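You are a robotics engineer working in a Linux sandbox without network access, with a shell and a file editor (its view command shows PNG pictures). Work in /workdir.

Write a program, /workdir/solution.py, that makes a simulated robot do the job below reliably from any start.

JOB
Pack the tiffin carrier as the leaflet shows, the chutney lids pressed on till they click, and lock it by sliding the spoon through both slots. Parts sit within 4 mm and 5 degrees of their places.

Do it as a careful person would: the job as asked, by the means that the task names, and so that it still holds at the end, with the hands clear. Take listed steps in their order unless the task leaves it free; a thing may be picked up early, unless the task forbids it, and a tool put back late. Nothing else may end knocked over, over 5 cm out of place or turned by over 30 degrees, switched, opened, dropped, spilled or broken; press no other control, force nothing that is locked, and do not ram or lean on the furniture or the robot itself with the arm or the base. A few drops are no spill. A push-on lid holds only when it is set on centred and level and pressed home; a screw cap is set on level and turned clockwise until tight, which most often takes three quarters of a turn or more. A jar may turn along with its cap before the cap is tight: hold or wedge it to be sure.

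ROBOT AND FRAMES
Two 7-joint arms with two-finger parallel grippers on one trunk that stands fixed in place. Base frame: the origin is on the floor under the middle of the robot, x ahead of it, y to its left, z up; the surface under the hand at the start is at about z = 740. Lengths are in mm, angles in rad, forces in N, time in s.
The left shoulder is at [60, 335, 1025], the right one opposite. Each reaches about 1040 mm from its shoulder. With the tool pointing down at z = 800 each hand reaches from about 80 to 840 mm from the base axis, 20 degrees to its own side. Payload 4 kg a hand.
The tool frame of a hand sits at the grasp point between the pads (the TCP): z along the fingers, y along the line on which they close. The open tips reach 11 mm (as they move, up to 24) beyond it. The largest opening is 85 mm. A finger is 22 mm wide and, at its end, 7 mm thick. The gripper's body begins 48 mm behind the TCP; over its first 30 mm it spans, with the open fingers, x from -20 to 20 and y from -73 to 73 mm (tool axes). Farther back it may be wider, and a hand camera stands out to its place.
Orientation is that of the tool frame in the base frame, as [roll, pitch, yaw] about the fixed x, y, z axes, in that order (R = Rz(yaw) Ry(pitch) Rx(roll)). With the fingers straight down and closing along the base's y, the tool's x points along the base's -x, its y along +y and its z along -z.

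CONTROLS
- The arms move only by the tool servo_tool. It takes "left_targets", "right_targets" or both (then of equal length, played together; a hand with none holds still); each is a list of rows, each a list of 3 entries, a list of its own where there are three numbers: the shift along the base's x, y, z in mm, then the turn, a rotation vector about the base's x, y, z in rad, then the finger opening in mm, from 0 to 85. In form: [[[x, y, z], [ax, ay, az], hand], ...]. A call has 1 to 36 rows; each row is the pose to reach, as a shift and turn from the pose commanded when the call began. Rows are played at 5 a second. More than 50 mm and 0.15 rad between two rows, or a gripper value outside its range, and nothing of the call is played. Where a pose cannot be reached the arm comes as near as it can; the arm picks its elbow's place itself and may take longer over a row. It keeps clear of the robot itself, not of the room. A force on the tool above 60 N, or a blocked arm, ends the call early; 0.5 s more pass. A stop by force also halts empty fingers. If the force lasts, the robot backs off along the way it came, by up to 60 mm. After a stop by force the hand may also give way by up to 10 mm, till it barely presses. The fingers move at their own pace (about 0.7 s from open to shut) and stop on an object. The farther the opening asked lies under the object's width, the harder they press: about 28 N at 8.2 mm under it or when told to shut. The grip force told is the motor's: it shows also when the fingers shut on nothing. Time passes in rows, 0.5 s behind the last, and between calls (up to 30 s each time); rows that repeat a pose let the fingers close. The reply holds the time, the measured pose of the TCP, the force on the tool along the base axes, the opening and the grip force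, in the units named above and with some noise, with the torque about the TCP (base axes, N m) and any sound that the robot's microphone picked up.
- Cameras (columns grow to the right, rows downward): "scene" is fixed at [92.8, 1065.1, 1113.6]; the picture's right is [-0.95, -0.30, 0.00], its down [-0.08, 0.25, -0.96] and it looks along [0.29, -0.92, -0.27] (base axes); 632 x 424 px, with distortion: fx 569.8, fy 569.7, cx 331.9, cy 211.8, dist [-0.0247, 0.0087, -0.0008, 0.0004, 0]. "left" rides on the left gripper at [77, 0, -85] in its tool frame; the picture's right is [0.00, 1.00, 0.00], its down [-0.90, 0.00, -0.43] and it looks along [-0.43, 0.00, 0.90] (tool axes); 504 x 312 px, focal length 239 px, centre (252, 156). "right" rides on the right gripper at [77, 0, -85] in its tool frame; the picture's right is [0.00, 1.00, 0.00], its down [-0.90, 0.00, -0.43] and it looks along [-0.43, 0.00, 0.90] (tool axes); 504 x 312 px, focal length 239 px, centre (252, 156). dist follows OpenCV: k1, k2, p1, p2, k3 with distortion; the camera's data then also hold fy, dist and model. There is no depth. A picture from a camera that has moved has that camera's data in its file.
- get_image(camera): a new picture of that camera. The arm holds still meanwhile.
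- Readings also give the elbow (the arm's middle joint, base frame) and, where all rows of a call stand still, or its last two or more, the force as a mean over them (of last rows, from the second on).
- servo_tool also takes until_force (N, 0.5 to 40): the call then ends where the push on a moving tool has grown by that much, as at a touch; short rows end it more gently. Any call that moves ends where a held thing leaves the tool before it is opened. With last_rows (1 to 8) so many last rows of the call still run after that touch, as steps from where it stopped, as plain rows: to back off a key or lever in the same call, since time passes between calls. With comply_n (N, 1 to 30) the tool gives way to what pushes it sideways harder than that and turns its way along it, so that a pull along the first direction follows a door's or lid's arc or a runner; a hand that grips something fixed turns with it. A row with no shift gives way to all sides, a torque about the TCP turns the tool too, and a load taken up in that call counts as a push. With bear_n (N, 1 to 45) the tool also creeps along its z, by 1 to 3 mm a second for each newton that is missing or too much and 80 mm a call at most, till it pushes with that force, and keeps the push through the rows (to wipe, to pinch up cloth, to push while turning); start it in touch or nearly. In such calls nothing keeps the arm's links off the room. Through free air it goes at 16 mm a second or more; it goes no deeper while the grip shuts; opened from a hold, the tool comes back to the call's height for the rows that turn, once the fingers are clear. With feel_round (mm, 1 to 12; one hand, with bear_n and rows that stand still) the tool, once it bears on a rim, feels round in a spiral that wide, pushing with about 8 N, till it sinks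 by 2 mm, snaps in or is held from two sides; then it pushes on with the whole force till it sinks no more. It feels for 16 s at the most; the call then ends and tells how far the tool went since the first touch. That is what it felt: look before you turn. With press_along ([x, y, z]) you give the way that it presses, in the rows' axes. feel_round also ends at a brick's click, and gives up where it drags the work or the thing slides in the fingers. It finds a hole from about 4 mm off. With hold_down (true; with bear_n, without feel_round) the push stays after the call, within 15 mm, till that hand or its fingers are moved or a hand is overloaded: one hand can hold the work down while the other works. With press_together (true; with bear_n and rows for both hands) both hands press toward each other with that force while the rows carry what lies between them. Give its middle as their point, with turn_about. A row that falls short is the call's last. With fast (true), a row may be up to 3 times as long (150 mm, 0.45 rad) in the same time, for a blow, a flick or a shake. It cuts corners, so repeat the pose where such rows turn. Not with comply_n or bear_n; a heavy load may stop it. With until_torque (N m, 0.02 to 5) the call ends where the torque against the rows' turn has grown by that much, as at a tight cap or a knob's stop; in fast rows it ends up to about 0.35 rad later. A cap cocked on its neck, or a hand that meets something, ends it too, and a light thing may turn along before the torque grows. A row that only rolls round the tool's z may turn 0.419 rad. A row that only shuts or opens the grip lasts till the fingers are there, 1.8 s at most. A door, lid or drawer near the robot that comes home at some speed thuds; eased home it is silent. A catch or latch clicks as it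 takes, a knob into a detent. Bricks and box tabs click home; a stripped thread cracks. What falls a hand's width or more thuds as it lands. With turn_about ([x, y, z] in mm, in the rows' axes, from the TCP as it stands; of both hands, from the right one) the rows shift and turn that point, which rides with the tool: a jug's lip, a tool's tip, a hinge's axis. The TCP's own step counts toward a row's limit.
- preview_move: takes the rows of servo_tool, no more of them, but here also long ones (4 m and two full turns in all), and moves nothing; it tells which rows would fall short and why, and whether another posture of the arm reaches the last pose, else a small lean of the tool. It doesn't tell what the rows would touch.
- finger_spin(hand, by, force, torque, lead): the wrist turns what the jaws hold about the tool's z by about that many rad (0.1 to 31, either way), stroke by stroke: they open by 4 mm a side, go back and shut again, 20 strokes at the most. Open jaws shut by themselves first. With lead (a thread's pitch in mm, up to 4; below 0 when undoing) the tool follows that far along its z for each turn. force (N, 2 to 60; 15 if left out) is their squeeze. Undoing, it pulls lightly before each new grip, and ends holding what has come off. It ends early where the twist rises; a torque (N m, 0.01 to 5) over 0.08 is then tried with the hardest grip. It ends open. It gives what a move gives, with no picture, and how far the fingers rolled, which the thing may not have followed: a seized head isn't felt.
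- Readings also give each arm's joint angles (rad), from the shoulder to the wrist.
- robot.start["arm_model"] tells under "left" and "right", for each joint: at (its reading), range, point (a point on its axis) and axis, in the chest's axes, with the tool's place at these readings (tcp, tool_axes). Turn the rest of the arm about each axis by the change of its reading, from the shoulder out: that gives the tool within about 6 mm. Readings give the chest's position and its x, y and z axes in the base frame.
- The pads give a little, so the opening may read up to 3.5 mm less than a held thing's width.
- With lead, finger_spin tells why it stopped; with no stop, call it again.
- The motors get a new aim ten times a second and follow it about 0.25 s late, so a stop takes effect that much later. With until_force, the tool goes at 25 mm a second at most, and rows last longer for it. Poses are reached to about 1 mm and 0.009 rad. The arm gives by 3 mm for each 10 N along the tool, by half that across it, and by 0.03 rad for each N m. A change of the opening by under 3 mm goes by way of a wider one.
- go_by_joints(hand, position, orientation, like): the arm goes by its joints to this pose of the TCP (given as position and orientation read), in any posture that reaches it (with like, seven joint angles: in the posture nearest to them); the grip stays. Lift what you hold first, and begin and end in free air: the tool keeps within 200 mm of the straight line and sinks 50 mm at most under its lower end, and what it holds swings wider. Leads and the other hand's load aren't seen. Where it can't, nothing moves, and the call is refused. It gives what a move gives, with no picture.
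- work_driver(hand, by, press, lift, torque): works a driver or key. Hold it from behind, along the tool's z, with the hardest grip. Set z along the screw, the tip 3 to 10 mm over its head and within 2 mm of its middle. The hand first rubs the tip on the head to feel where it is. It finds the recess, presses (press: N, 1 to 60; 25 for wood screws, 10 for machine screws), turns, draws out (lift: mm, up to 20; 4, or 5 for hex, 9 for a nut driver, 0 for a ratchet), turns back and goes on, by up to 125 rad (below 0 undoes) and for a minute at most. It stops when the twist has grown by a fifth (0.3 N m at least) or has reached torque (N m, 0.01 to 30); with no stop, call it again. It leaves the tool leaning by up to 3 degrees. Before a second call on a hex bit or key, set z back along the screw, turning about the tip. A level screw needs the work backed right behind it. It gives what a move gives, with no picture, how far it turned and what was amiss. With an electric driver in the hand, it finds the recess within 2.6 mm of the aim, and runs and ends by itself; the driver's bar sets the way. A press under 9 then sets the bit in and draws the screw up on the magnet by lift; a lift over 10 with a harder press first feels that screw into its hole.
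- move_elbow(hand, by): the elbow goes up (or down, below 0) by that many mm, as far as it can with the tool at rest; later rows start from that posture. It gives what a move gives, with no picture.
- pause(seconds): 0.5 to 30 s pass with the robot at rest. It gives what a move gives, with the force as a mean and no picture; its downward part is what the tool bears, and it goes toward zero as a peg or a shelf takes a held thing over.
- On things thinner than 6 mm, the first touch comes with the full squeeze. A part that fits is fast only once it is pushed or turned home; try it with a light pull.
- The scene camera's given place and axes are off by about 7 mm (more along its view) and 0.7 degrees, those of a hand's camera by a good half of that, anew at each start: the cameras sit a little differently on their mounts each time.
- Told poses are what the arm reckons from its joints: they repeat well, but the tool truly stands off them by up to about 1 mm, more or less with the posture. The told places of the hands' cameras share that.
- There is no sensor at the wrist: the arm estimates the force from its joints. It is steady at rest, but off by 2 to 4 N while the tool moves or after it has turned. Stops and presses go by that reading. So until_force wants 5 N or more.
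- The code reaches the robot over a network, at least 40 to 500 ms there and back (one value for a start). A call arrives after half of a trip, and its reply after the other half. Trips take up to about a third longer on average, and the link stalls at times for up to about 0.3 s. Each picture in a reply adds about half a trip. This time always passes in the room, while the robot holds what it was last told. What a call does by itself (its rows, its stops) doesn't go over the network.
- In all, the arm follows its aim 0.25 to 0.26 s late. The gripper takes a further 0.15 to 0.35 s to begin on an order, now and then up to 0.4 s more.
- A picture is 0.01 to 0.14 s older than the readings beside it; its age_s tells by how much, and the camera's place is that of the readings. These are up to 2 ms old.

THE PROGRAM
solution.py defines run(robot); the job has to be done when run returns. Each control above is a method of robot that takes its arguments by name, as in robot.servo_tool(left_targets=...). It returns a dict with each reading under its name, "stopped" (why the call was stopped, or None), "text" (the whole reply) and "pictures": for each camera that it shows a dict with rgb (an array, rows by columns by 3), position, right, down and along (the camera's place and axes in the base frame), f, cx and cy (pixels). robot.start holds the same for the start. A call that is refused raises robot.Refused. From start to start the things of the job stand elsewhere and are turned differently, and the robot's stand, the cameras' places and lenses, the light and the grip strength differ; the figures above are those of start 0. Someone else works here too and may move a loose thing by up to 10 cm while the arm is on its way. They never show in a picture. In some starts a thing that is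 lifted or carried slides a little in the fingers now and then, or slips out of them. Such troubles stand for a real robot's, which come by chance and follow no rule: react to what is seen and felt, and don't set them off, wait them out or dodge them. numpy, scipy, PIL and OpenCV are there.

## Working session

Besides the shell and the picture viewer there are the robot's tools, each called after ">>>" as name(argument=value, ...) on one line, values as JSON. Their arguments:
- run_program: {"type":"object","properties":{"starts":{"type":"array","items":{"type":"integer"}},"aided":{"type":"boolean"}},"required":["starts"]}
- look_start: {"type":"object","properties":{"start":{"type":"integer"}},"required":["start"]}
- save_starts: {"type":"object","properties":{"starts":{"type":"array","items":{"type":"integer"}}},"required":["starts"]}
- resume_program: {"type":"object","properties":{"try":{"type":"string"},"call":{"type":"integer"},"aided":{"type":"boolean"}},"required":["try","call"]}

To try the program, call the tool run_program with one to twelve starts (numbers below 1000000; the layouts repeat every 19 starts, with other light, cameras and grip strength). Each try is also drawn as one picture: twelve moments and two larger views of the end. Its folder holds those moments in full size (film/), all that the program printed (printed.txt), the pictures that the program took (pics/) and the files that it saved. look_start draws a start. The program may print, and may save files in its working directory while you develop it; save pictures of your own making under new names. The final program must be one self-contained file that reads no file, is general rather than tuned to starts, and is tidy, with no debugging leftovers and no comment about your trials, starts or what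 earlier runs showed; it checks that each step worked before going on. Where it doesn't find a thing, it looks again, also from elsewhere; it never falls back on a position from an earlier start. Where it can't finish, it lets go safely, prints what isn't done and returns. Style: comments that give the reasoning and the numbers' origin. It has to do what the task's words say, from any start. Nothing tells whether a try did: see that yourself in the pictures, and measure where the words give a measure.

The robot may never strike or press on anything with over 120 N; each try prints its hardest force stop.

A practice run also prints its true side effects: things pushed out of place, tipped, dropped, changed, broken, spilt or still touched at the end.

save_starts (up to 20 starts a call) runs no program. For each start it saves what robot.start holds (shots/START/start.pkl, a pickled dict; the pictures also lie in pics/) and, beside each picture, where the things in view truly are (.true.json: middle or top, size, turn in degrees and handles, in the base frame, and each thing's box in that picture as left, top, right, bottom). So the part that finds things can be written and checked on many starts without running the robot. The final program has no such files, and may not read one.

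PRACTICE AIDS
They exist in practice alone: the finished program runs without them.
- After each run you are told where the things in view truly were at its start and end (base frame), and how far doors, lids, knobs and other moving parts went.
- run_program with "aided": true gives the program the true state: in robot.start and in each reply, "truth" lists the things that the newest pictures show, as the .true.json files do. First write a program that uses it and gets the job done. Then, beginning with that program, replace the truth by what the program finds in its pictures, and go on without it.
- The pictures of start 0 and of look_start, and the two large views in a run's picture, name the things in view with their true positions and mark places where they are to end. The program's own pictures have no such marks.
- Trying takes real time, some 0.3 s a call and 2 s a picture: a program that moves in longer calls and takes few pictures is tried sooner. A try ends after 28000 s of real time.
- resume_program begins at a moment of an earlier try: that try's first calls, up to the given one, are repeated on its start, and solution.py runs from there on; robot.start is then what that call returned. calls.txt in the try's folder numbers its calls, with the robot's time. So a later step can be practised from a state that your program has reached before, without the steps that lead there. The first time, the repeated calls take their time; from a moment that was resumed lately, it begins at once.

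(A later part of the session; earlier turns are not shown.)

>>> run_program(starts=[3,6,9,1,5,8,0,16,10], aided=true)

```text
start 3: the program ran to its end; ended at 890 s after 526 calls; force stops 0; side effects: tiffin pakoda broken; picture: runs/011_start3/film.png
truly, at the start (base frame, mm): tiffin frame middle [513.0, 226.0, 845.0], turned -101.0 degrees; red-banded tin middle [574.0, 420.0, 772.0], turned -90.0 degrees; yellow-banded tin middle [424.0, 590.0, 772.0], turned -90.0 degrees; green-banded tin middle [424.0, 420.0, 772.0], turned -90.0 degrees; fried pakoda middle [370.0, 259.0, 752.0], turned 160.0 degrees; fried pakoda middle [321.0, -115.0, 752.0], turned -12.0 degrees; fried pakoda middle [328.0, 52.0, 752.0], turned 143.0 degrees; fried pakoda middle [657.0, -38.0, 752.0], turned 22.0 degrees; fried pakoda middle [453.0, 7.0, 756.0], turned 178.0 degrees; fried pakoda middle [457.0, 78.0, 756.0], turned 155.0 degrees; hard-boiled egg middle [573.0, -263.0, 760.0], turned -128.0 degrees; hard-boiled egg middle [401.0, -135.0, 764.0], turned -102.0 degrees; mint chutney pot middle [368.0, 167.0, 756.0], turned 130.0 degrees; tomato chutney pot middle [537.0, -7.0, 760.0], turned -90.0 degrees; tiffin lid middle [574.0, 590.0, 755.0], turned -90.0 degrees; locking spoon middle [601.0, -44.0, 757.0], turned -90.0 degrees
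truly, at the end (base frame, mm): tiffin frame middle [513.0, 226.0, 845.0], turned -101.0 degrees; red-banded tin middle [574.0, 420.0, 772.0], turned -90.0 degrees; yellow-banded tin middle [424.0, 590.0, 772.0], turned -90.0 degrees; green-banded tin middle [424.0, 420.0, 772.0], turned -90.0 degrees; fried pakoda middle [370.0, 259.0, 752.0], turned 160.0 degrees; fried pakoda middle [321.0, -115.0, 752.0], turned -12.0 degrees; fried pakoda middle [328.0, 52.0, 752.0], turned 143.0 degrees; fried pakoda middle [657.0, -38.0, 752.0], turned 22.0 degrees; fried pakoda middle [435.0, 18.0, 756.0], turned -31.0 degrees; fried pakoda middle [457.0, 78.0, 756.0], turned 155.0 degrees; hard-boiled egg middle [573.0, -263.0, 760.0], turned -128.0 degrees; hard-boiled egg middle [401.0, -135.0, 764.0], turned -102.0 degrees; mint chutney pot middle [368.0, 167.0, 756.0], turned 130.0 degrees; tomato chutney pot middle [537.0, -7.0, 760.0], turned -90.0 degrees; tiffin lid middle [574.0, 590.0, 755.0], turned -90.0 degrees; locking spoon middle [601.0, -44.0, 757.0], turned -90.0 degrees
the left hand did not get there: it fell short
sim 890.5 real 1141 pics 93

start 6: the program ran to its end; ended at 913 s after 417 calls; force stops 0; side effects: none; picture: runs/011_start6/film.png
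truly, at the start (base frame, mm): tiffin frame middle [558.0, 176.0, 845.0], turned -95.0 degrees; red-banded tin middle [598.0, 365.0, 772.0], turned -91.0 degrees; yellow-banded tin middle [450.0, 537.0, 772.0], turned -91.0 degrees; green-banded tin middle [448.0, 367.0, 772.0], turned -91.0 degrees; fried pakoda middle [676.0, 178.0, 752.0], turned -8.0 degrees; fried pakoda middle [419.0, -6.0, 756.0], turned 71.0 degrees; fried pakoda middle [404.0, 91.0, 752.0], turned 84.0 degrees; fried pakoda middle [585.0, -68.0, 756.0], turned 48.0 degrees; fried pakoda middle [418.0, 222.0, 752.0], turned -138.0 degrees; fried pakoda middle [726.0, -138.0, 752.0], turned 78.0 degrees; hard-boiled egg middle [510.0, -185.0, 764.0], turned 99.0 degrees; hard-boiled egg middle [413.0, -268.0, 760.0], turned -117.0 degrees; mint chutney pot middle [356.0, -116.0, 756.0], turned 18.0 degrees; tomato chutney pot middle [504.0, -303.0, 756.0], turned -10.0 degrees; tiffin lid middle [600.0, 535.0, 755.0], turned -91.0 degrees; locking spoon middle [651.0, -93.0, 757.0], turned -90.0 degrees
truly, at the end (base frame, mm): tiffin frame middle [558.0, 176.0, 845.0], turned -95.0 degrees; red-banded tin middle [598.0, 365.0, 772.0], turned -91.0 degrees; yellow-banded tin middle [450.0, 537.0, 772.0], turned -91.0 degrees; green-banded tin middle [448.0, 367.0, 772.0], turned -91.0 degrees; fried pakoda middle [676.0, 178.0, 752.0], turned -8.0 degrees; fried pakoda middle [419.0, -6.0, 756.0], turned 71.0 degrees; fried pakoda middle [441.0, 98.0, 752.0], turned 168.0 degrees; fried pakoda middle [585.0, -68.0, 756.0], turned 48.0 degrees; fried pakoda middle [418.0, 222.0, 752.0], turned -138.0 degrees; fried pakoda middle [726.0, -138.0, 752.0], turned 78.0 degrees; hard-boiled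 egg middle [510.0, -185.0, 764.0], turned 99.0 degrees; hard-boiled egg middle [413.0, -268.0, 760.0], turned -117.0 degrees; mint chutney pot middle [356.0, -116.0, 756.0], turned 18.0 degrees; tomato chutney pot middle [504.0, -303.0, 756.0], turned -10.0 degrees; tiffin lid middle [600.0, 535.0, 755.0], turned -91.0 degrees; locking spoon middle [651.0, -93.0, 757.0], turned -90.0 degrees
sim 912.8 real 1031 pics 73

start 9: the program ran to its end; ended at 178 s after 81 calls; force stops 0; side effects: none; picture: runs/011_start9/film.png
truly, at the start (base frame, mm): tiffin frame middle [406.0, 211.0, 845.0], turned -96.0 degrees; red-banded tin middle [474.0, 420.0, 772.0], turned -90.0 degrees; yellow-banded tin middle [324.0, 590.0, 772.0], turned -90.0 degrees; green-banded tin middle [324.0, 420.0, 772.0], turned -90.0 degrees; fried pakoda middle [291.0, 67.0, 756.0], turned -90.0 degrees; fried pakoda middle [439.0, -253.0, 752.0], turned -14.0 degrees; fried pakoda middle [218.0, -27.0, 752.0], turned -167.0 degrees; fried pakoda middle [364.0, 20.0, 756.0], turned -147.0 degrees; fried pakoda middle [633.0, -39.0, 752.0], turned 87.0 degrees; fried pakoda middle [227.0, -91.0, 752.0], turned 126.0 degrees; hard-boiled egg middle [227.0, -174.0, 761.0], turned 9.0 degrees; hard-boiled egg middle [367.0, -142.0, 764.0], turned -90.0 degrees; mint chutney pot middle [360.0, -254.0, 756.0], turned -79.0 degrees; tomato chutney pot middle [279.0, 215.0, 756.0], turned 14.0 degrees; tiffin lid middle [474.0, 590.0, 755.0], turned -90.0 degrees; locking spoon middle [501.0, -43.0, 757.0], turned -90.0 degrees
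truly, at the end (base frame, mm): tiffin frame middle [406.0, 211.0, 845.0], turned -96.0 degrees; red-banded tin middle [474.0, 420.0, 772.0], turned -90.0 degrees; yellow-banded tin middle [324.0, 590.0, 772.0], turned -90.0 degrees; green-banded tin middle [324.0, 420.0, 772.0], turned -90.0 degrees; fried pakoda middle [291.0, 67.0, 756.0], turned -90.0 degrees; fried pakoda middle [399.0, -327.0, 752.0], turned -12.0 degrees; fried pakoda middle [218.0, -27.0, 752.0], turned -167.0 degrees; fried pakoda middle [364.0, 20.0, 756.0], turned -147.0 degrees; fried pakoda middle [633.0, -39.0, 752.0], turned 87.0 degrees; fried pakoda middle [227.0, -91.0, 752.0], turned 126.0 degrees; hard-boiled egg middle [227.0, -174.0, 761.0], turned 9.0 degrees; hard-boiled egg middle [367.0, -142.0, 764.0], turned -90.0 degrees; mint chutney pot middle [360.0, -254.0, 756.0], turned -79.0 degrees; tomato chutney pot middle [279.0, 215.0, 756.0], turned 14.0 degrees; tiffin lid middle [474.0, 590.0, 755.0], turned -90.0 degrees; locking spoon middle [501.0, -43.0, 757.0], turned -90.0 degrees
the left hand did not get there: it fell short
the left hand did not get there: it fell short
the left hand did not get there: it fell short
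the left hand did not get there: it fell short
the left hand did not get there: it fell short
~~~~^^^^^^^^^^^^^^^
  File "solution.py", line 1814, in run
    Packer(robot).pack()
    ~~~~~~~~~~~~~~~~~~^^
  File "solution.py", line 1808, in pack
    self.attempt(*step)
    ~~~~~~~~~~~~^^^^^^^
  File "solution.py", line 1786, in attempt
    raise Trouble("gave up")
<run_path>.Trouble: gave up

sim 178.3 real 292 pics 17

start 1: the program ran to its end; ended at 986 s after 600 calls; force stops 0; side effects: none; picture: runs/011_start1/film.png
truly, at the start (base frame, mm): tiffin frame middle [488.0, 157.0, 845.0], turned -94.0 degrees; red-banded tin middle [524.0, 370.0, 772.0], turned -90.0 degrees; yellow-banded tin middle [374.0, 540.0, 772.0], turned -90.0 degrees; green-banded tin middle [374.0, 370.0, 772.0], turned -90.0 degrees; fried pakoda middle [341.0, 17.0, 756.0], turned -90.0 degrees; fried pakoda middle [399.0, -298.0, 752.0], turned 21.0 degrees; fried pakoda middle [277.0, 68.0, 752.0], turned 155.0 degrees; fried pakoda middle [369.0, -135.0, 756.0], turned -8.0 degrees; fried pakoda middle [312.0, 133.0, 752.0], turned 143.0 degrees; fried pakoda middle [274.0, -111.0, 752.0], turned -172.0 degrees; hard-boiled egg middle [416.0, -61.0, 764.0], turned -61.0 degrees; hard-boiled egg middle [667.0, -259.0, 760.0], turned 170.0 degrees; mint chutney pot middle [613.0, -131.0, 756.0], turned -123.0 degrees; tomato chutney pot middle [419.0, 17.0, 760.0], turned 115.0 degrees; tiffin lid middle [524.0, 540.0, 755.0], turned -90.0 degrees; locking spoon middle [551.0, -94.0, 757.0], turned -90.0 degrees
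truly, at the end (base frame, mm): tiffin frame middle [487.0, 156.0, 845.0], turned -94.0 degrees; red-banded tin middle [488.0, 156.0, 774.0], turned -95.0 degrees; yellow-banded tin middle [487.0, 157.0, 826.0], turned -93.0 degrees; green-banded tin middle [487.0, 155.0, 878.0], turned -94.0 degrees; fried pakoda middle [341.0, 17.0, 756.0], turned -90.0 degrees; fried pakoda middle [399.0, -298.0, 752.0], turned 21.0 degrees; fried pakoda middle [277.0, 68.0, 752.0], turned 155.0 degrees; fried pakoda middle [369.0, -135.0, 756.0], turned -8.0 degrees; fried pakoda middle [312.0, 133.0, 752.0], turned 143.0 degrees; fried pakoda middle [274.0, -111.0, 752.0], turned -172.0 degrees; mint chutney pot middle [613.0, -131.0, 756.0], turned -123.0 degrees; tomato chutney pot middle [419.0, 17.0, 760.0], turned 115.0 degrees; tiffin lid middle [488.0, 156.0, 913.0], turned -94.0 degrees; locking spoon middle [483.0, 87.0, 926.0], turned -94.0 degrees; green pot lid middle [492.0, -203.0, 749.0], turned -90.0 degrees; red pot lid middle [492.0, -130.0, 749.0], turned -90.0 degrees
the spoon does not go home
the spoon does not go home
the spoon does not go home
  self.attempt(*step)
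    ~~~~~~~~~~~~^^^^^^^
  File "solution.py", line 1781, in attempt
    self.hands.get_clear()
    ~~~~~~~~~~~~~~~~~~~~^^
  File "solution.py", line 1960, in _clear
    if _S['t']>900: raise RuntimeError('time')
                    ^^^^^^^^^^^^^^^^^^^^^^^^^^
RuntimeError: time

sim 986.4 real 1326 pics 98

start 5: the program ran to its end; ended at 715 s after 420 calls; force stops 0; side effects: none; picture: runs/011_start5/film.png
truly, at the start (base frame, mm): tiffin frame middle [573.0, 219.0, 845.0], turned -94.0 degrees; red-banded tin middle [574.0, 420.0, 772.0], turned -90.0 degrees; yellow-banded tin middle [424.0, 590.0, 772.0], turned -90.0 degrees; green-banded tin middle [424.0, 420.0, 772.0], turned -90.0 degrees; fried pakoda middle [402.0, 211.0, 752.0], turned -150.0 degrees; fried pakoda middle [471.0, -241.0, 752.0], turned 123.0 degrees; fried pakoda middle [383.0, 65.0, 756.0], turned -16.0 degrees; fried pakoda middle [476.0, -87.0, 756.0], turned 6.0 degrees; fried pakoda middle [331.0, 281.0, 752.0], turned 103.0 degrees; fried pakoda middle [465.0, 8.0, 756.0], turned 160.0 degrees; hard-boiled egg middle [679.0, -54.0, 760.0], turned -57.0 degrees; hard-boiled egg middle [361.0, -261.0, 760.0], turned 45.0 degrees; mint chutney pot middle [525.0, 78.0, 760.0], turned 146.0 degrees; tomato chutney pot middle [542.0, -239.0, 756.0], turned -2.0 degrees; tiffin lid middle [574.0, 590.0, 755.0], turned -90.0 degrees; locking spoon middle [601.0, -44.0, 757.0], turned -90.0 degrees
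truly, at the end (base frame, mm): tiffin frame middle [573.0, 219.0, 845.0], turned -94.0 degrees; red-banded tin middle [574.0, 218.0, 774.0], turned -94.0 degrees; yellow-banded tin middle [573.0, 219.0, 826.0], turned -95.0 degrees; green-banded tin middle [572.0, 220.0, 878.0], turned -94.0 degrees; fried pakoda middle [402.0, 211.0, 752.0], turned -150.0 degrees; fried pakoda middle [471.0, -241.0, 752.0], turned 123.0 degrees; fried pakoda middle [383.0, 65.0, 756.0], turned -16.0 degrees; fried pakoda middle [476.0, -87.0, 756.0], turned 6.0 degrees; fried pakoda middle [331.0, 281.0, 752.0], turned 103.0 degrees; fried pakoda middle [465.0, 8.0, 756.0], turned 160.0 degrees; mint chutney pot middle [525.0, 78.0, 760.0], turned 146.0 degrees; tomato chutney pot middle [542.0, -239.0, 756.0], turned -2.0 degrees; tiffin lid middle [573.0, 218.0, 913.0], turned -94.0 degrees; locking spoon middle [571.0, 200.0, 925.0], turned -94.0 degrees; green pot lid middle [542.0, -153.0, 749.0], turned -90.0 degrees; red pot lid middle [542.0, -80.0, 749.0], turned -90.0 degrees
sim 715.1 real 1056 pics 78

start 8: the program ran to its end; ended at 925 s after 515 calls; force stops 0; side effects: none; picture: runs/011_start8/film.png
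truly, at the start (base frame, mm): tiffin frame middle [505.0, 52.0, 845.0], turned -90.0 degrees; red-banded tin middle [574.0, 270.0, 772.0], turned -90.0 degrees; yellow-banded tin middle [424.0, 440.0, 772.0], turned -90.0 degrees; green-banded tin middle [424.0, 270.0, 772.0], turned -90.0 degrees; fried pakoda middle [368.0, 52.0, 752.0], turned 25.0 degrees; fried pakoda middle [411.0, -73.0, 756.0], turned -78.0 degrees; fried pakoda middle [319.0, -197.0, 752.0], turned 92.0 degrees; fried pakoda middle [628.0, 29.0, 752.0], turned 106.0 degrees; fried pakoda middle [378.0, -8.0, 752.0], turned 65.0 degrees; fried pakoda middle [310.0, -115.0, 752.0], turned 41.0 degrees; hard-boiled egg middle [455.0, -406.0, 760.0], turned -113.0 degrees; hard-boiled egg middle [516.0, -319.0, 764.0], turned -6.0 degrees; mint chutney pot middle [537.0, -85.0, 760.0], turned -90.0 degrees; tomato chutney pot middle [674.0, -231.0, 756.0], turned -71.0 degrees; tiffin lid middle [574.0, 440.0, 755.0], turned -90.0 degrees; locking spoon middle [601.0, -193.0, 757.0], turned -90.0 degrees
truly, at the end (base frame, mm): tiffin frame middle [505.0, 51.0, 845.0], turned -89.0 degrees; red-banded tin middle [506.0, 52.0, 774.0], turned -89.0 degrees; yellow-banded tin middle [505.0, 51.0, 826.0], turned -90.0 degrees; green-banded tin middle [504.0, 52.0, 878.0], turned -89.0 degrees; fried pakoda middle [368.0, 52.0, 752.0], turned 25.0 degrees; fried pakoda middle [411.0, -73.0, 756.0], turned -78.0 degrees; fried pakoda middle [319.0, -197.0, 752.0], turned 92.0 degrees; fried pakoda middle [628.0, 29.0, 752.0], turned 106.0 degrees; fried pakoda middle [378.0, -8.0, 752.0], turned 65.0 degrees; fried pakoda middle [310.0, -115.0, 752.0], turned 41.0 degrees; mint chutney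 pot middle [537.0, -85.0, 760.0], turned -90.0 degrees; tomato chutney pot middle [674.0, -231.0, 756.0], turned -71.0 degrees; tiffin lid middle [503.0, 50.0, 913.0], turned -89.0 degrees; locking spoon middle [503.0, 46.0, 925.0], turned -88.0 degrees; green pot lid middle [579.0, -436.0, 745.0], turned 61.0 degrees; red pot lid middle [542.0, -230.0, 749.0], turned -90.0 degrees
the yellow tin caught 125 mm above its seat
the right hand did not get there: it fell short
  self.attempt(*step)
    ~~~~~~~~~~~~^^^^^^^
  File "solution.py", line 1781, in attempt
    self.hands.get_clear()
    ~~~~~~~~~~~~~~~~~~~~^^
  File "solution.py", line 1960, in _clear
    if _S['t']>900: raise RuntimeError('time')
                    ^^^^^^^^^^^^^^^^^^^^^^^^^^
RuntimeError: time

sim 924.5 real 1244 pics 91

start 0: the program ran to its end; ended at 490 s after 293 calls; force stops 0; side effects: none; picture: runs/011_start0/film.png
truly, at the start (base frame, mm): tiffin frame middle [383.0, 121.0, 845.0], turned 9.0 degrees; red-banded tin middle [474.0, 320.0, 772.0], turned -90.0 degrees; yellow-banded tin middle [324.0, 490.0, 772.0], turned -90.0 degrees; green-banded tin middle [324.0, 320.0, 772.0], turned -90.0 degrees; fried pakoda middle [249.0, 191.0, 752.0], turned -59.0 degrees; fried pakoda middle [219.0, -120.0, 752.0], turned 81.0 degrees; fried pakoda middle [570.0, -154.0, 752.0], turned -3.0 degrees; fried pakoda middle [313.0, -73.0, 756.0], turned 120.0 degrees; fried pakoda middle [257.0, 85.0, 752.0], turned 91.0 degrees; fried pakoda middle [271.0, -16.0, 756.0], turned -101.0 degrees; hard-boiled egg middle [526.0, -372.0, 760.0], turned 33.0 degrees; hard-boiled egg middle [247.0, -362.0, 760.0], turned -73.0 degrees; mint chutney pot middle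 [433.0, -24.0, 760.0], turned -147.0 degrees; tomato chutney pot middle [437.0, -107.0, 760.0], turned -90.0 degrees; tiffin lid middle [474.0, 490.0, 755.0], turned -90.0 degrees; locking spoon middle [501.0, -144.0, 757.0], turned -90.0 degrees
truly, at the end (base frame, mm): tiffin frame middle [383.0, 121.0, 845.0], turned 10.0 degrees; red-banded tin middle [383.0, 121.0, 774.0], turned -170.0 degrees; yellow-banded tin middle [385.0, 120.0, 826.0], turned -170.0 degrees; green-banded tin middle [384.0, 120.0, 878.0], turned -170.0 degrees; fried pakoda middle [249.0, 191.0, 752.0], turned -59.0 degrees; fried pakoda middle [219.0, -120.0, 752.0], turned 81.0 degrees; fried pakoda middle [570.0, -154.0, 752.0], turned -3.0 degrees; fried pakoda middle [313.0, -73.0, 756.0], turned 120.0 degrees; fried pakoda middle [257.0, 85.0, 752.0], turned 91.0 degrees; fried pakoda middle [271.0, -16.0, 756.0], turned -101.0 degrees; hard-boiled egg middle [526.0, -372.0, 760.0], turned 33.0 degrees; hard-boiled egg middle [247.0, -362.0, 760.0], turned -73.0 degrees; mint chutney pot middle [433.0, -24.0, 760.0], turned -147.0 degrees; tomato chutney pot middle [437.0, -107.0, 760.0], turned -90.0 degrees; tiffin lid middle [385.0, 121.0, 913.0], turned -170.0 degrees; locking spoon middle [364.0, 117.0, 925.0], turned -170.0 degrees
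sim 490.0 real 707 pics 59

start 16: the program ran to its end; ended at 1000 s after 489 calls; force stops 0; side effects: none; picture: runs/011_start16/film.png
truly, at the start (base frame, mm): tiffin frame middle [357.0, 70.0, 845.0], turned 78.0 degrees; red-banded tin middle [474.0, 270.0, 772.0], turned -90.0 degrees; yellow-banded tin middle [324.0, 440.0, 772.0], turned -90.0 degrees; green-banded tin middle [324.0, 270.0, 772.0], turned -90.0 degrees; fried pakoda middle [226.0, 65.0, 752.0], turned 173.0 degrees; fried pakoda middle [232.0, 5.0, 752.0], turned -25.0 degrees; fried pakoda middle [589.0, -215.0, 752.0], turned -44.0 degrees; fried pakoda middle [500.0, 129.0, 752.0], turned -122.0 degrees; fried pakoda middle [378.0, -393.0, 752.0], turned 125.0 degrees; fried pakoda middle [469.0, -406.0, 752.0], turned 10.0 degrees; hard-boiled egg middle [254.0, -390.0, 760.0], turned -152.0 degrees; hard-boiled egg middle [366.0, -102.0, 764.0], turned 158.0 degrees; mint chutney pot middle [437.0, -85.0, 760.0], turned -90.0 degrees; tomato chutney pot middle [360.0, -174.0, 760.0], turned 115.0 degrees; tiffin lid middle [474.0, 440.0, 755.0], turned -90.0 degrees; locking spoon middle [501.0, -193.0, 757.0], turned -90.0 degrees
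truly, at the end (base frame, mm): tiffin frame middle [357.0, 70.0, 845.0], turned 78.0 degrees; red-banded tin middle [358.0, 70.0, 774.0], turned -103.0 degrees; yellow-banded tin middle [358.0, 69.0, 826.0], turned -102.0 degrees; green-banded tin middle [357.0, 71.0, 878.0], turned -104.0 degrees; fried pakoda middle [226.0, 65.0, 752.0], turned 173.0 degrees; fried pakoda middle [232.0, 5.0, 752.0], turned -25.0 degrees; fried pakoda middle [589.0, -215.0, 752.0], turned -44.0 degrees; fried pakoda middle [500.0, 129.0, 752.0], turned -122.0 degrees; fried pakoda middle [378.0, -393.0, 752.0], turned 125.0 degrees; fried pakoda middle [469.0, -406.0, 752.0], turned 10.0 degrees; hard-boiled egg middle [254.0, -390.0, 760.0], turned -152.0 degrees; hard-boiled egg middle [366.0, -102.0, 764.0], turned 158.0 degrees; mint chutney pot middle [437.0, -85.0, 760.0], turned -90.0 degrees; tomato chutney pot middle [360.0, -174.0, 760.0], turned 115.0 degrees; tiffin lid middle [357.0, 70.0, 913.0], turned -103.0 degrees; locking spoon middle [352.0, 50.0, 925.0], turned -103.0 degrees
the red tin slipped out of the fingers
the red tin slipped out of the fingers
the spoon can't be made out from the side
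sim 999.8 real 1297 pics 92

start 10: the program ran to its end; ended at 547 s after 297 calls; force stops 0; side effects: none; picture: runs/011_start10/film.png
truly, at the start (base frame, mm): tiffin frame middle [491.0, 220.0, 845.0], turned 111.0 degrees; red-banded tin middle [569.0, 422.0, 772.0], turned -90.0 degrees; yellow-banded tin middle [419.0, 592.0, 772.0], turned -90.0 degrees; green-banded tin middle [419.0, 422.0, 772.0], turned -90.0 degrees; fried pakoda middle [348.0, 288.0, 752.0], turned 37.0 degrees; fried pakoda middle [467.0, -144.0, 756.0], turned 90.0 degrees; fried pakoda middle [542.0, -132.0, 756.0], turned -95.0 degrees; fried pakoda middle [323.0, 7.0, 752.0], turned -40.0 degrees; fried pakoda middle [630.0, 258.0, 752.0], turned 69.0 degrees; fried pakoda middle [414.0, -70.0, 756.0], turned -38.0 degrees; hard-boiled egg middle [395.0, -142.0, 764.0], turned -90.0 degrees; hard-boiled egg middle [680.0, -63.0, 760.0], turned -73.0 degrees; mint chutney pot middle [526.0, 79.0, 760.0], turned -5.0 degrees; tomato chutney pot middle [398.0, -253.0, 756.0], turned -166.0 degrees; tiffin lid middle [569.0, 592.0, 755.0], turned -90.0 degrees; locking spoon middle [601.0, -44.0, 757.0], turned -90.0 degrees
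truly, at the end (base frame, mm): tiffin frame middle [491.0, 220.0, 845.0], turned 111.0 degrees; red-banded tin middle [491.0, 222.0, 774.0], turned -68.0 degrees; yellow-banded tin middle [490.0, 220.0, 826.0], turned -68.0 degrees; green-banded tin middle [489.0, 221.0, 878.0], turned -69.0 degrees; fried pakoda middle [348.0, 288.0, 752.0], turned 37.0 degrees; fried pakoda middle [467.0, -144.0, 756.0], turned 90.0 degrees; fried pakoda middle [542.0, -132.0, 756.0], turned -95.0 degrees; fried pakoda middle [323.0, 7.0, 752.0], turned -40.0 degrees; fried pakoda middle [630.0, 258.0, 752.0], turned 69.0 degrees; fried pakoda middle [414.0, -70.0, 756.0], turned -38.0 degrees; hard-boiled egg middle [395.0, -142.0, 764.0], turned -90.0 degrees; hard-boiled egg middle [680.0, -63.0, 760.0], turned -73.0 degrees; mint chutney pot middle [526.0, 79.0, 760.0], turned -6.0 degrees; tomato chutney pot middle [398.0, -253.0, 756.0], turned -166.0 degrees; tiffin lid middle [490.0, 221.0, 913.0], turned -69.0 degrees; locking spoon middle [497.0, 201.0, 925.0], turned -69.0 degrees
sim 546.4 real 745 pics 61
```

```bash
cd /workdir && ls && wc -l src/*.py dev/*.py
```

```text
dev
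pics
runs
shots
solution.py
src
start0
tmp
    95 src/a_head.py
    55 src/b_shapes.py
   205 src/c_view.py
   192 src/d_arm.py
   104 src/e_calibrate.py
   116 src/f_steel.py
    48 src/g_colour.py
   174 src/h_parts.py
   172 src/i_bench.py
   115 src/j_plan.py
   220 src/k_hands.py
    96 src/k_threader.py
   222 src/l_job.py
    45 dev/ba0.py
    28 dev/ba1.py
    48 dev/ba2.py
    46 dev/base.py
    16 dev/e1.py
    30 dev/e2.py
    44 dev/e3.py
    23 dev/e4.py
    13 dev/e5.py
    31 dev/e6.py
     4 dev/ed.py
    40 dev/geo.py
   102 dev/hooks.py
     2 dev/layouts.py
    61 dev/lib.py
    17 dev/m1.py
     8 dev/m2.py
     8 dev/m3.py
     9 dev/m4.py
     6 dev/m5.py
    15 dev/montage.py
    10 dev/pv.py
     6 dev/resume.py
    22 dev/t10.py
     5 dev/t11.py
    16 dev/t12.py
    61 dev/t13.py
    11 dev/t14.py
    20 dev/t15.py
    58 dev/t16.py
    23 dev/t17.py
    16 dev/t18.py
    17 dev/t19.py
    16 dev/t20.py
    12 dev/t21.py
    30 dev/t22.py
     5 dev/t3.py
    13 dev/t4.py
    17 dev/t5.py
     9 dev/t6.py
    25 dev/t7.py
    17 dev/t8.py
    11 dev/t9.py
    11 dev/t_cal.py
    12 dev/t_pad.py
    27 dev/t_pad2.py
    24 dev/x1.py
     5 dev/x2.py
    44 dev/x3.py
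  2953 total
```

```bash
cd /workdir && grep -E "DROP|NUDGE|PRINT|STOP|SOUND" runs/011_start3/log.txt | cut -c1-220 | head -80; echo; grep -E "DROP|NUDGE|PRINT|STOP|SOUND" runs/011_start6/log.txt | cut -c1-220 | head -80
```

```text
160s c70 DROP 7 0 w 28.7 25.7 25.7 21.6 held (0.0,0.0,-1.0 0d) 2 land (2.9,3.1,1.0 -2d) 1
171s c78 NUDGE 0 10 9.0 3.9 want (0.1,3.6,0.0 4d) got (-0.1,2.0,0.0 3d)
198s c95 DROP 10 0 w 27.4 23.0 23.0 17.8 held (0.0,0.0,-1.0 6d) 2 land (0.0,0.0,1.0 1d) 1
209s c103 NUDGE 0 10 8.6 4.0 want (-1.5,-0.6,0.0 -9d) got (0.3,3.0,0.0 9d)
236s c120 DROP 12 0 w 26.2 22.2 22.2 22.2 held (-0.7,1.2,0.0 5d) 1 land (0.0,0.0,0.0 0d) 1
252s c128 NUDGE 0 10 8.6 5.2 want (-0.7,0.4,0.0 -3d) got (0.0,0.0,0.0 6d)
262s c136 DROP 14 0 the fingers did not close on the pakoda
295s c157 DROP 6 21 w 28.4 24.2 24.2 19.9 held (0.0,0.0,0.0 1d) 0 land (0.5,0.8,0.0 2d) 1
303s c163 DROP 8.5 21 the pakoda is not where it was
335s c184 DROP 11 21 w 25.6 21.8 21.8 22.1 held (0.2,-1.4,0.0 -0d) 1 land (-0.2,1.4,0.0 -1d) 1
363s c201 DROP 6 -21 w 28.4 24.2 24.2 15.9 held (0.6,0.8,-1.0 3d) 13 land (0.8,4.4,1.0 -0d) 1
391s c218 DROP 8.5 -21 w 27.2 24.6 24.6 22.2 held (-0.6,-0.8,0.5 -2d) 1 land (1.7,2.5,-0.5 2d) 1
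403s c226 NUDGE -21 10 9.4 3.5 want (0.3,-1.4,0.0 -9d) got (0.2,3.6,0.0 5d)
416s c235 STOP stopped in row 4 (left hand): the held thing left the tool; the commanded pose is now the measured one
416s c235 DROP 11 -21 the pakoda slipped out of the fingers
448s c256 DROP 7 0 w 28.7 25.0 25.0 17.7 held (-1.4,0.2,1.0 5d) 4 land (3.4,2.1,-1.0 -4d) 1
459s c264 NUDGE 0 6 13.7 2.9 want (-1.6,-0.4,0.0 -4d) got (0.5,2.8,0.0 7d)
473s c273 STOP stopped in row 7 (left hand): the held thing left the tool; the commanded pose is now the measured one
473s c273 DROP 10 0 the pakoda slipped out of the fingers
504s c294 DROP 12 0 w 26.2 22.2 22.2 19.7 held (1.8,0.8,0.0 4d) 4 land (0.0,0.0,0.0 3d) 1
513s c298 STOP stopped in row 4 (left hand): the force on the tool changed by as much as was asked; the commanded pose now lies on the row's line, as far along as the tool got
516s c302 NUDGE 0 6 11.3 2.8 want (-2.4,-1.9,0.0 -8d) got (-0.3,1.0,0.0 8d)
528s c310 DROP 14 0 the fingers did not close on the pakoda
531s c312 PRINT the left hand did not get there: it fell short
621s c363 DROP 7 0 w 28.7 25.0 25.0 16.1 held (0.0,-1.0,-1.0 1d) 3 land (2.0,2.0,1.0 -4d) 1
634s c371 NUDGE 0 10 9.4 4.6 want (0.1,3.6,0.0 4d) got (1.9,2.1,0.0 9d)
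661s c388 DROP 10 0 w 27.4 23.0 23.0 20.5 held (0.0,0.0,-1.0 4d) 2 land (0.0,0.0,1.0 1d) 1
673s c394 DROP 10 0 the right hand did not get there: it fell short
705s c416 DROP 12 0 w 26.2 22.2 22.2 19.8 held (0.0,0.0,0.0 4d) 1 land (0.0,0.0,0.0 -0d) 1
716s c424 NUDGE 0 10 9.0 2.8 want (-0.7,0.4,0.0 -3d) got (-0.0,3.6,0.0 10d)
743s c441 DROP 14 0 w 24.6 21.1 21.1 22.9 held (0.0,0.0,0.0 2d) 2 land (0.7,0.7,0.0 1d) 1
772s c458 DROP 6 21 w 28.4 24.6 24.6 18.9 held (0.7,-0.7,0.0 -0d) 1 land (2.2,3.5,0.0 6d) 1
800s c475 DROP 8.5 21 w 27.2 23.0 23.0 18.5 held (0.0,0.0,0.5 1d) 0 land (0.2,1.4,-0.5 1d) 1
812s c483 NUDGE 21 10 9.0 3.0 want (0.3,-1.4,0.0 -9d) got (2.0,-1.0,0.0 5d)
842s c500 DROP 11 21 w 25.6 21.4 21.4 21.9 held (-0.3,-1.4,0.0 -0d) 1 land (0.3,1.4,0.0 1d) 1
870s c517 DROP 6 -21 w 28.4 24.6 24.6 18.0 held (-0.9,-0.5,-1.0 2d) 6 land (3.5,4.1,1.0 -3d) 1

197s c72 DROP 7 0 w 28.7 27.7 27.7 20.4 held (-0.1,1.0,1.0 0d) 0 land (2.7,3.3,-1.0 -3d) 0
210s c78 DROP 7 0 the right hand did not get there: it fell short
252s c99 DROP 10 0 w 27.4 26.4 26.4 21.5 held (0.0,0.0,0.0 1d) 0 land (3.0,-0.1,0.0 -0d) 0
265s c105 DROP 10 0 the right hand did not get there: it fell short
281s c115 DROP 12 0 the pakoda is not where it was
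305s c128 STOP stopped in row 4 (right hand): the held thing left the tool; the commanded pose is now the measured one
305s c128 DROP 14 0 the pakoda slipped out of the fingers
348s c149 DROP 6 21 w 28.4 26.7 26.7 14.3 held (-0.1,-1.0,0.0 2d) 6 land (0.7,5.0,0.0 -0d) 0
385s c166 DROP 8.5 21 w 27.2 26.7 26.4 20.1 held (-1.1,-0.9,0.5 1d) 1 land (0.5,3.0,-0.5 0d) 0
400s c174 NUDGE 21 10 9.2 4.5 want (-0.7,0.4,0.0 -3d) got (0.2,1.0,0.0 3d)
419s c183 STOP stopped in row 4 (right hand): the held thing left the tool; the commanded pose is now the measured one
419s c183 DROP 11 21 the pakoda slipped out of the fingers
463s c205 DROP 6 -21 w 28.4 26.4 26.4 13.7 held (0.0,0.0,0.0 -1d) 0 land (1.7,1.4,0.0 0d) 0
500s c222 DROP 8.5 -21 w 27.2 25.1 25.1 15.8 held (-0.4,-0.9,0.5 -1d) 1 land (1.3,0.5,-0.5 -0d) 0
516s c230 NUDGE -21 10 9.2 1.3 want (0.3,-1.4,0.0 -9d) got (0.9,-0.4,0.0 6d)
553s c247 DROP 11 -21 w 25.6 23.8 23.8 16.7 held (0.9,-0.5,0.0 -0d) 1 land (-1.3,1.8,0.0 1d) 0
590s c264 DROP 7 0 w 28.7 26.7 26.7 16.2 held (0.4,-1.4,1.0 3d) 4 land (1.6,2.5,-1.0 -4d) 0
605s c272 NUDGE 0 6 13.2 4.7 want (-1.6,-0.4,0.0 -4d) got (0.5,0.9,0.0 2d)
642s c289 DROP 10 0 w 27.4 26.4 26.4 20.8 held (0.0,0.0,0.0 1d) 0 land (0.8,-0.5,0.0 -0d) 0
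656s c297 NUDGE 0 6 13.2 3.4 want (-2.4,-1.9,0.0 -8d) got (0.5,0.8,0.0 2d)
693s c314 DROP 12 0 w 26.2 24.4 24.4 16.6 held (0.8,-0.6,-1.0 4d) 0 land (0.2,-1.4,1.0 1d) 0
708s c322 NUDGE 0 10 9.6 3.3 want (-1.8,-0.1,0.0 -10d) got (-0.1,1.4,0.0 7d)
727s c331 STOP stopped in row 3 (right hand): the held thing left the tool; the commanded pose is now the measured one
727s c331 DROP 14 0 the pakoda slipped out of the fingers
769s c352 DROP 6 21 w 28.4 26.7 26.7 13.5 held (-0.9,-0.5,0.0 1d) 7 land (1.6,5.4,0.0 -0d) 0
807s c369 DROP 8.5 21 w 27.2 26.7 26.7 20.2 held (-0.9,-0.5,0.5 -0d) 1 land (0.8,2.7,-0.5 -0d) 0
822s c377 NUDGE 21 10 9.2 4.4 want (1.8,0.3,0.0 -5d) got (-0.5,0.9,0.0 5d)
842s c386 STOP stopped in row 5 (right hand): the held thing left the tool; the commanded pose is now the measured one
842s c386 DROP 11 21 the pakoda slipped out of the fingers
886s c408 DROP 6 -21 w 28.4 26.4 26.4 16.2 held (0.0,0.0,0.0 -1d) 2 land (2.0,0.4,0.0 -0d) 0
```

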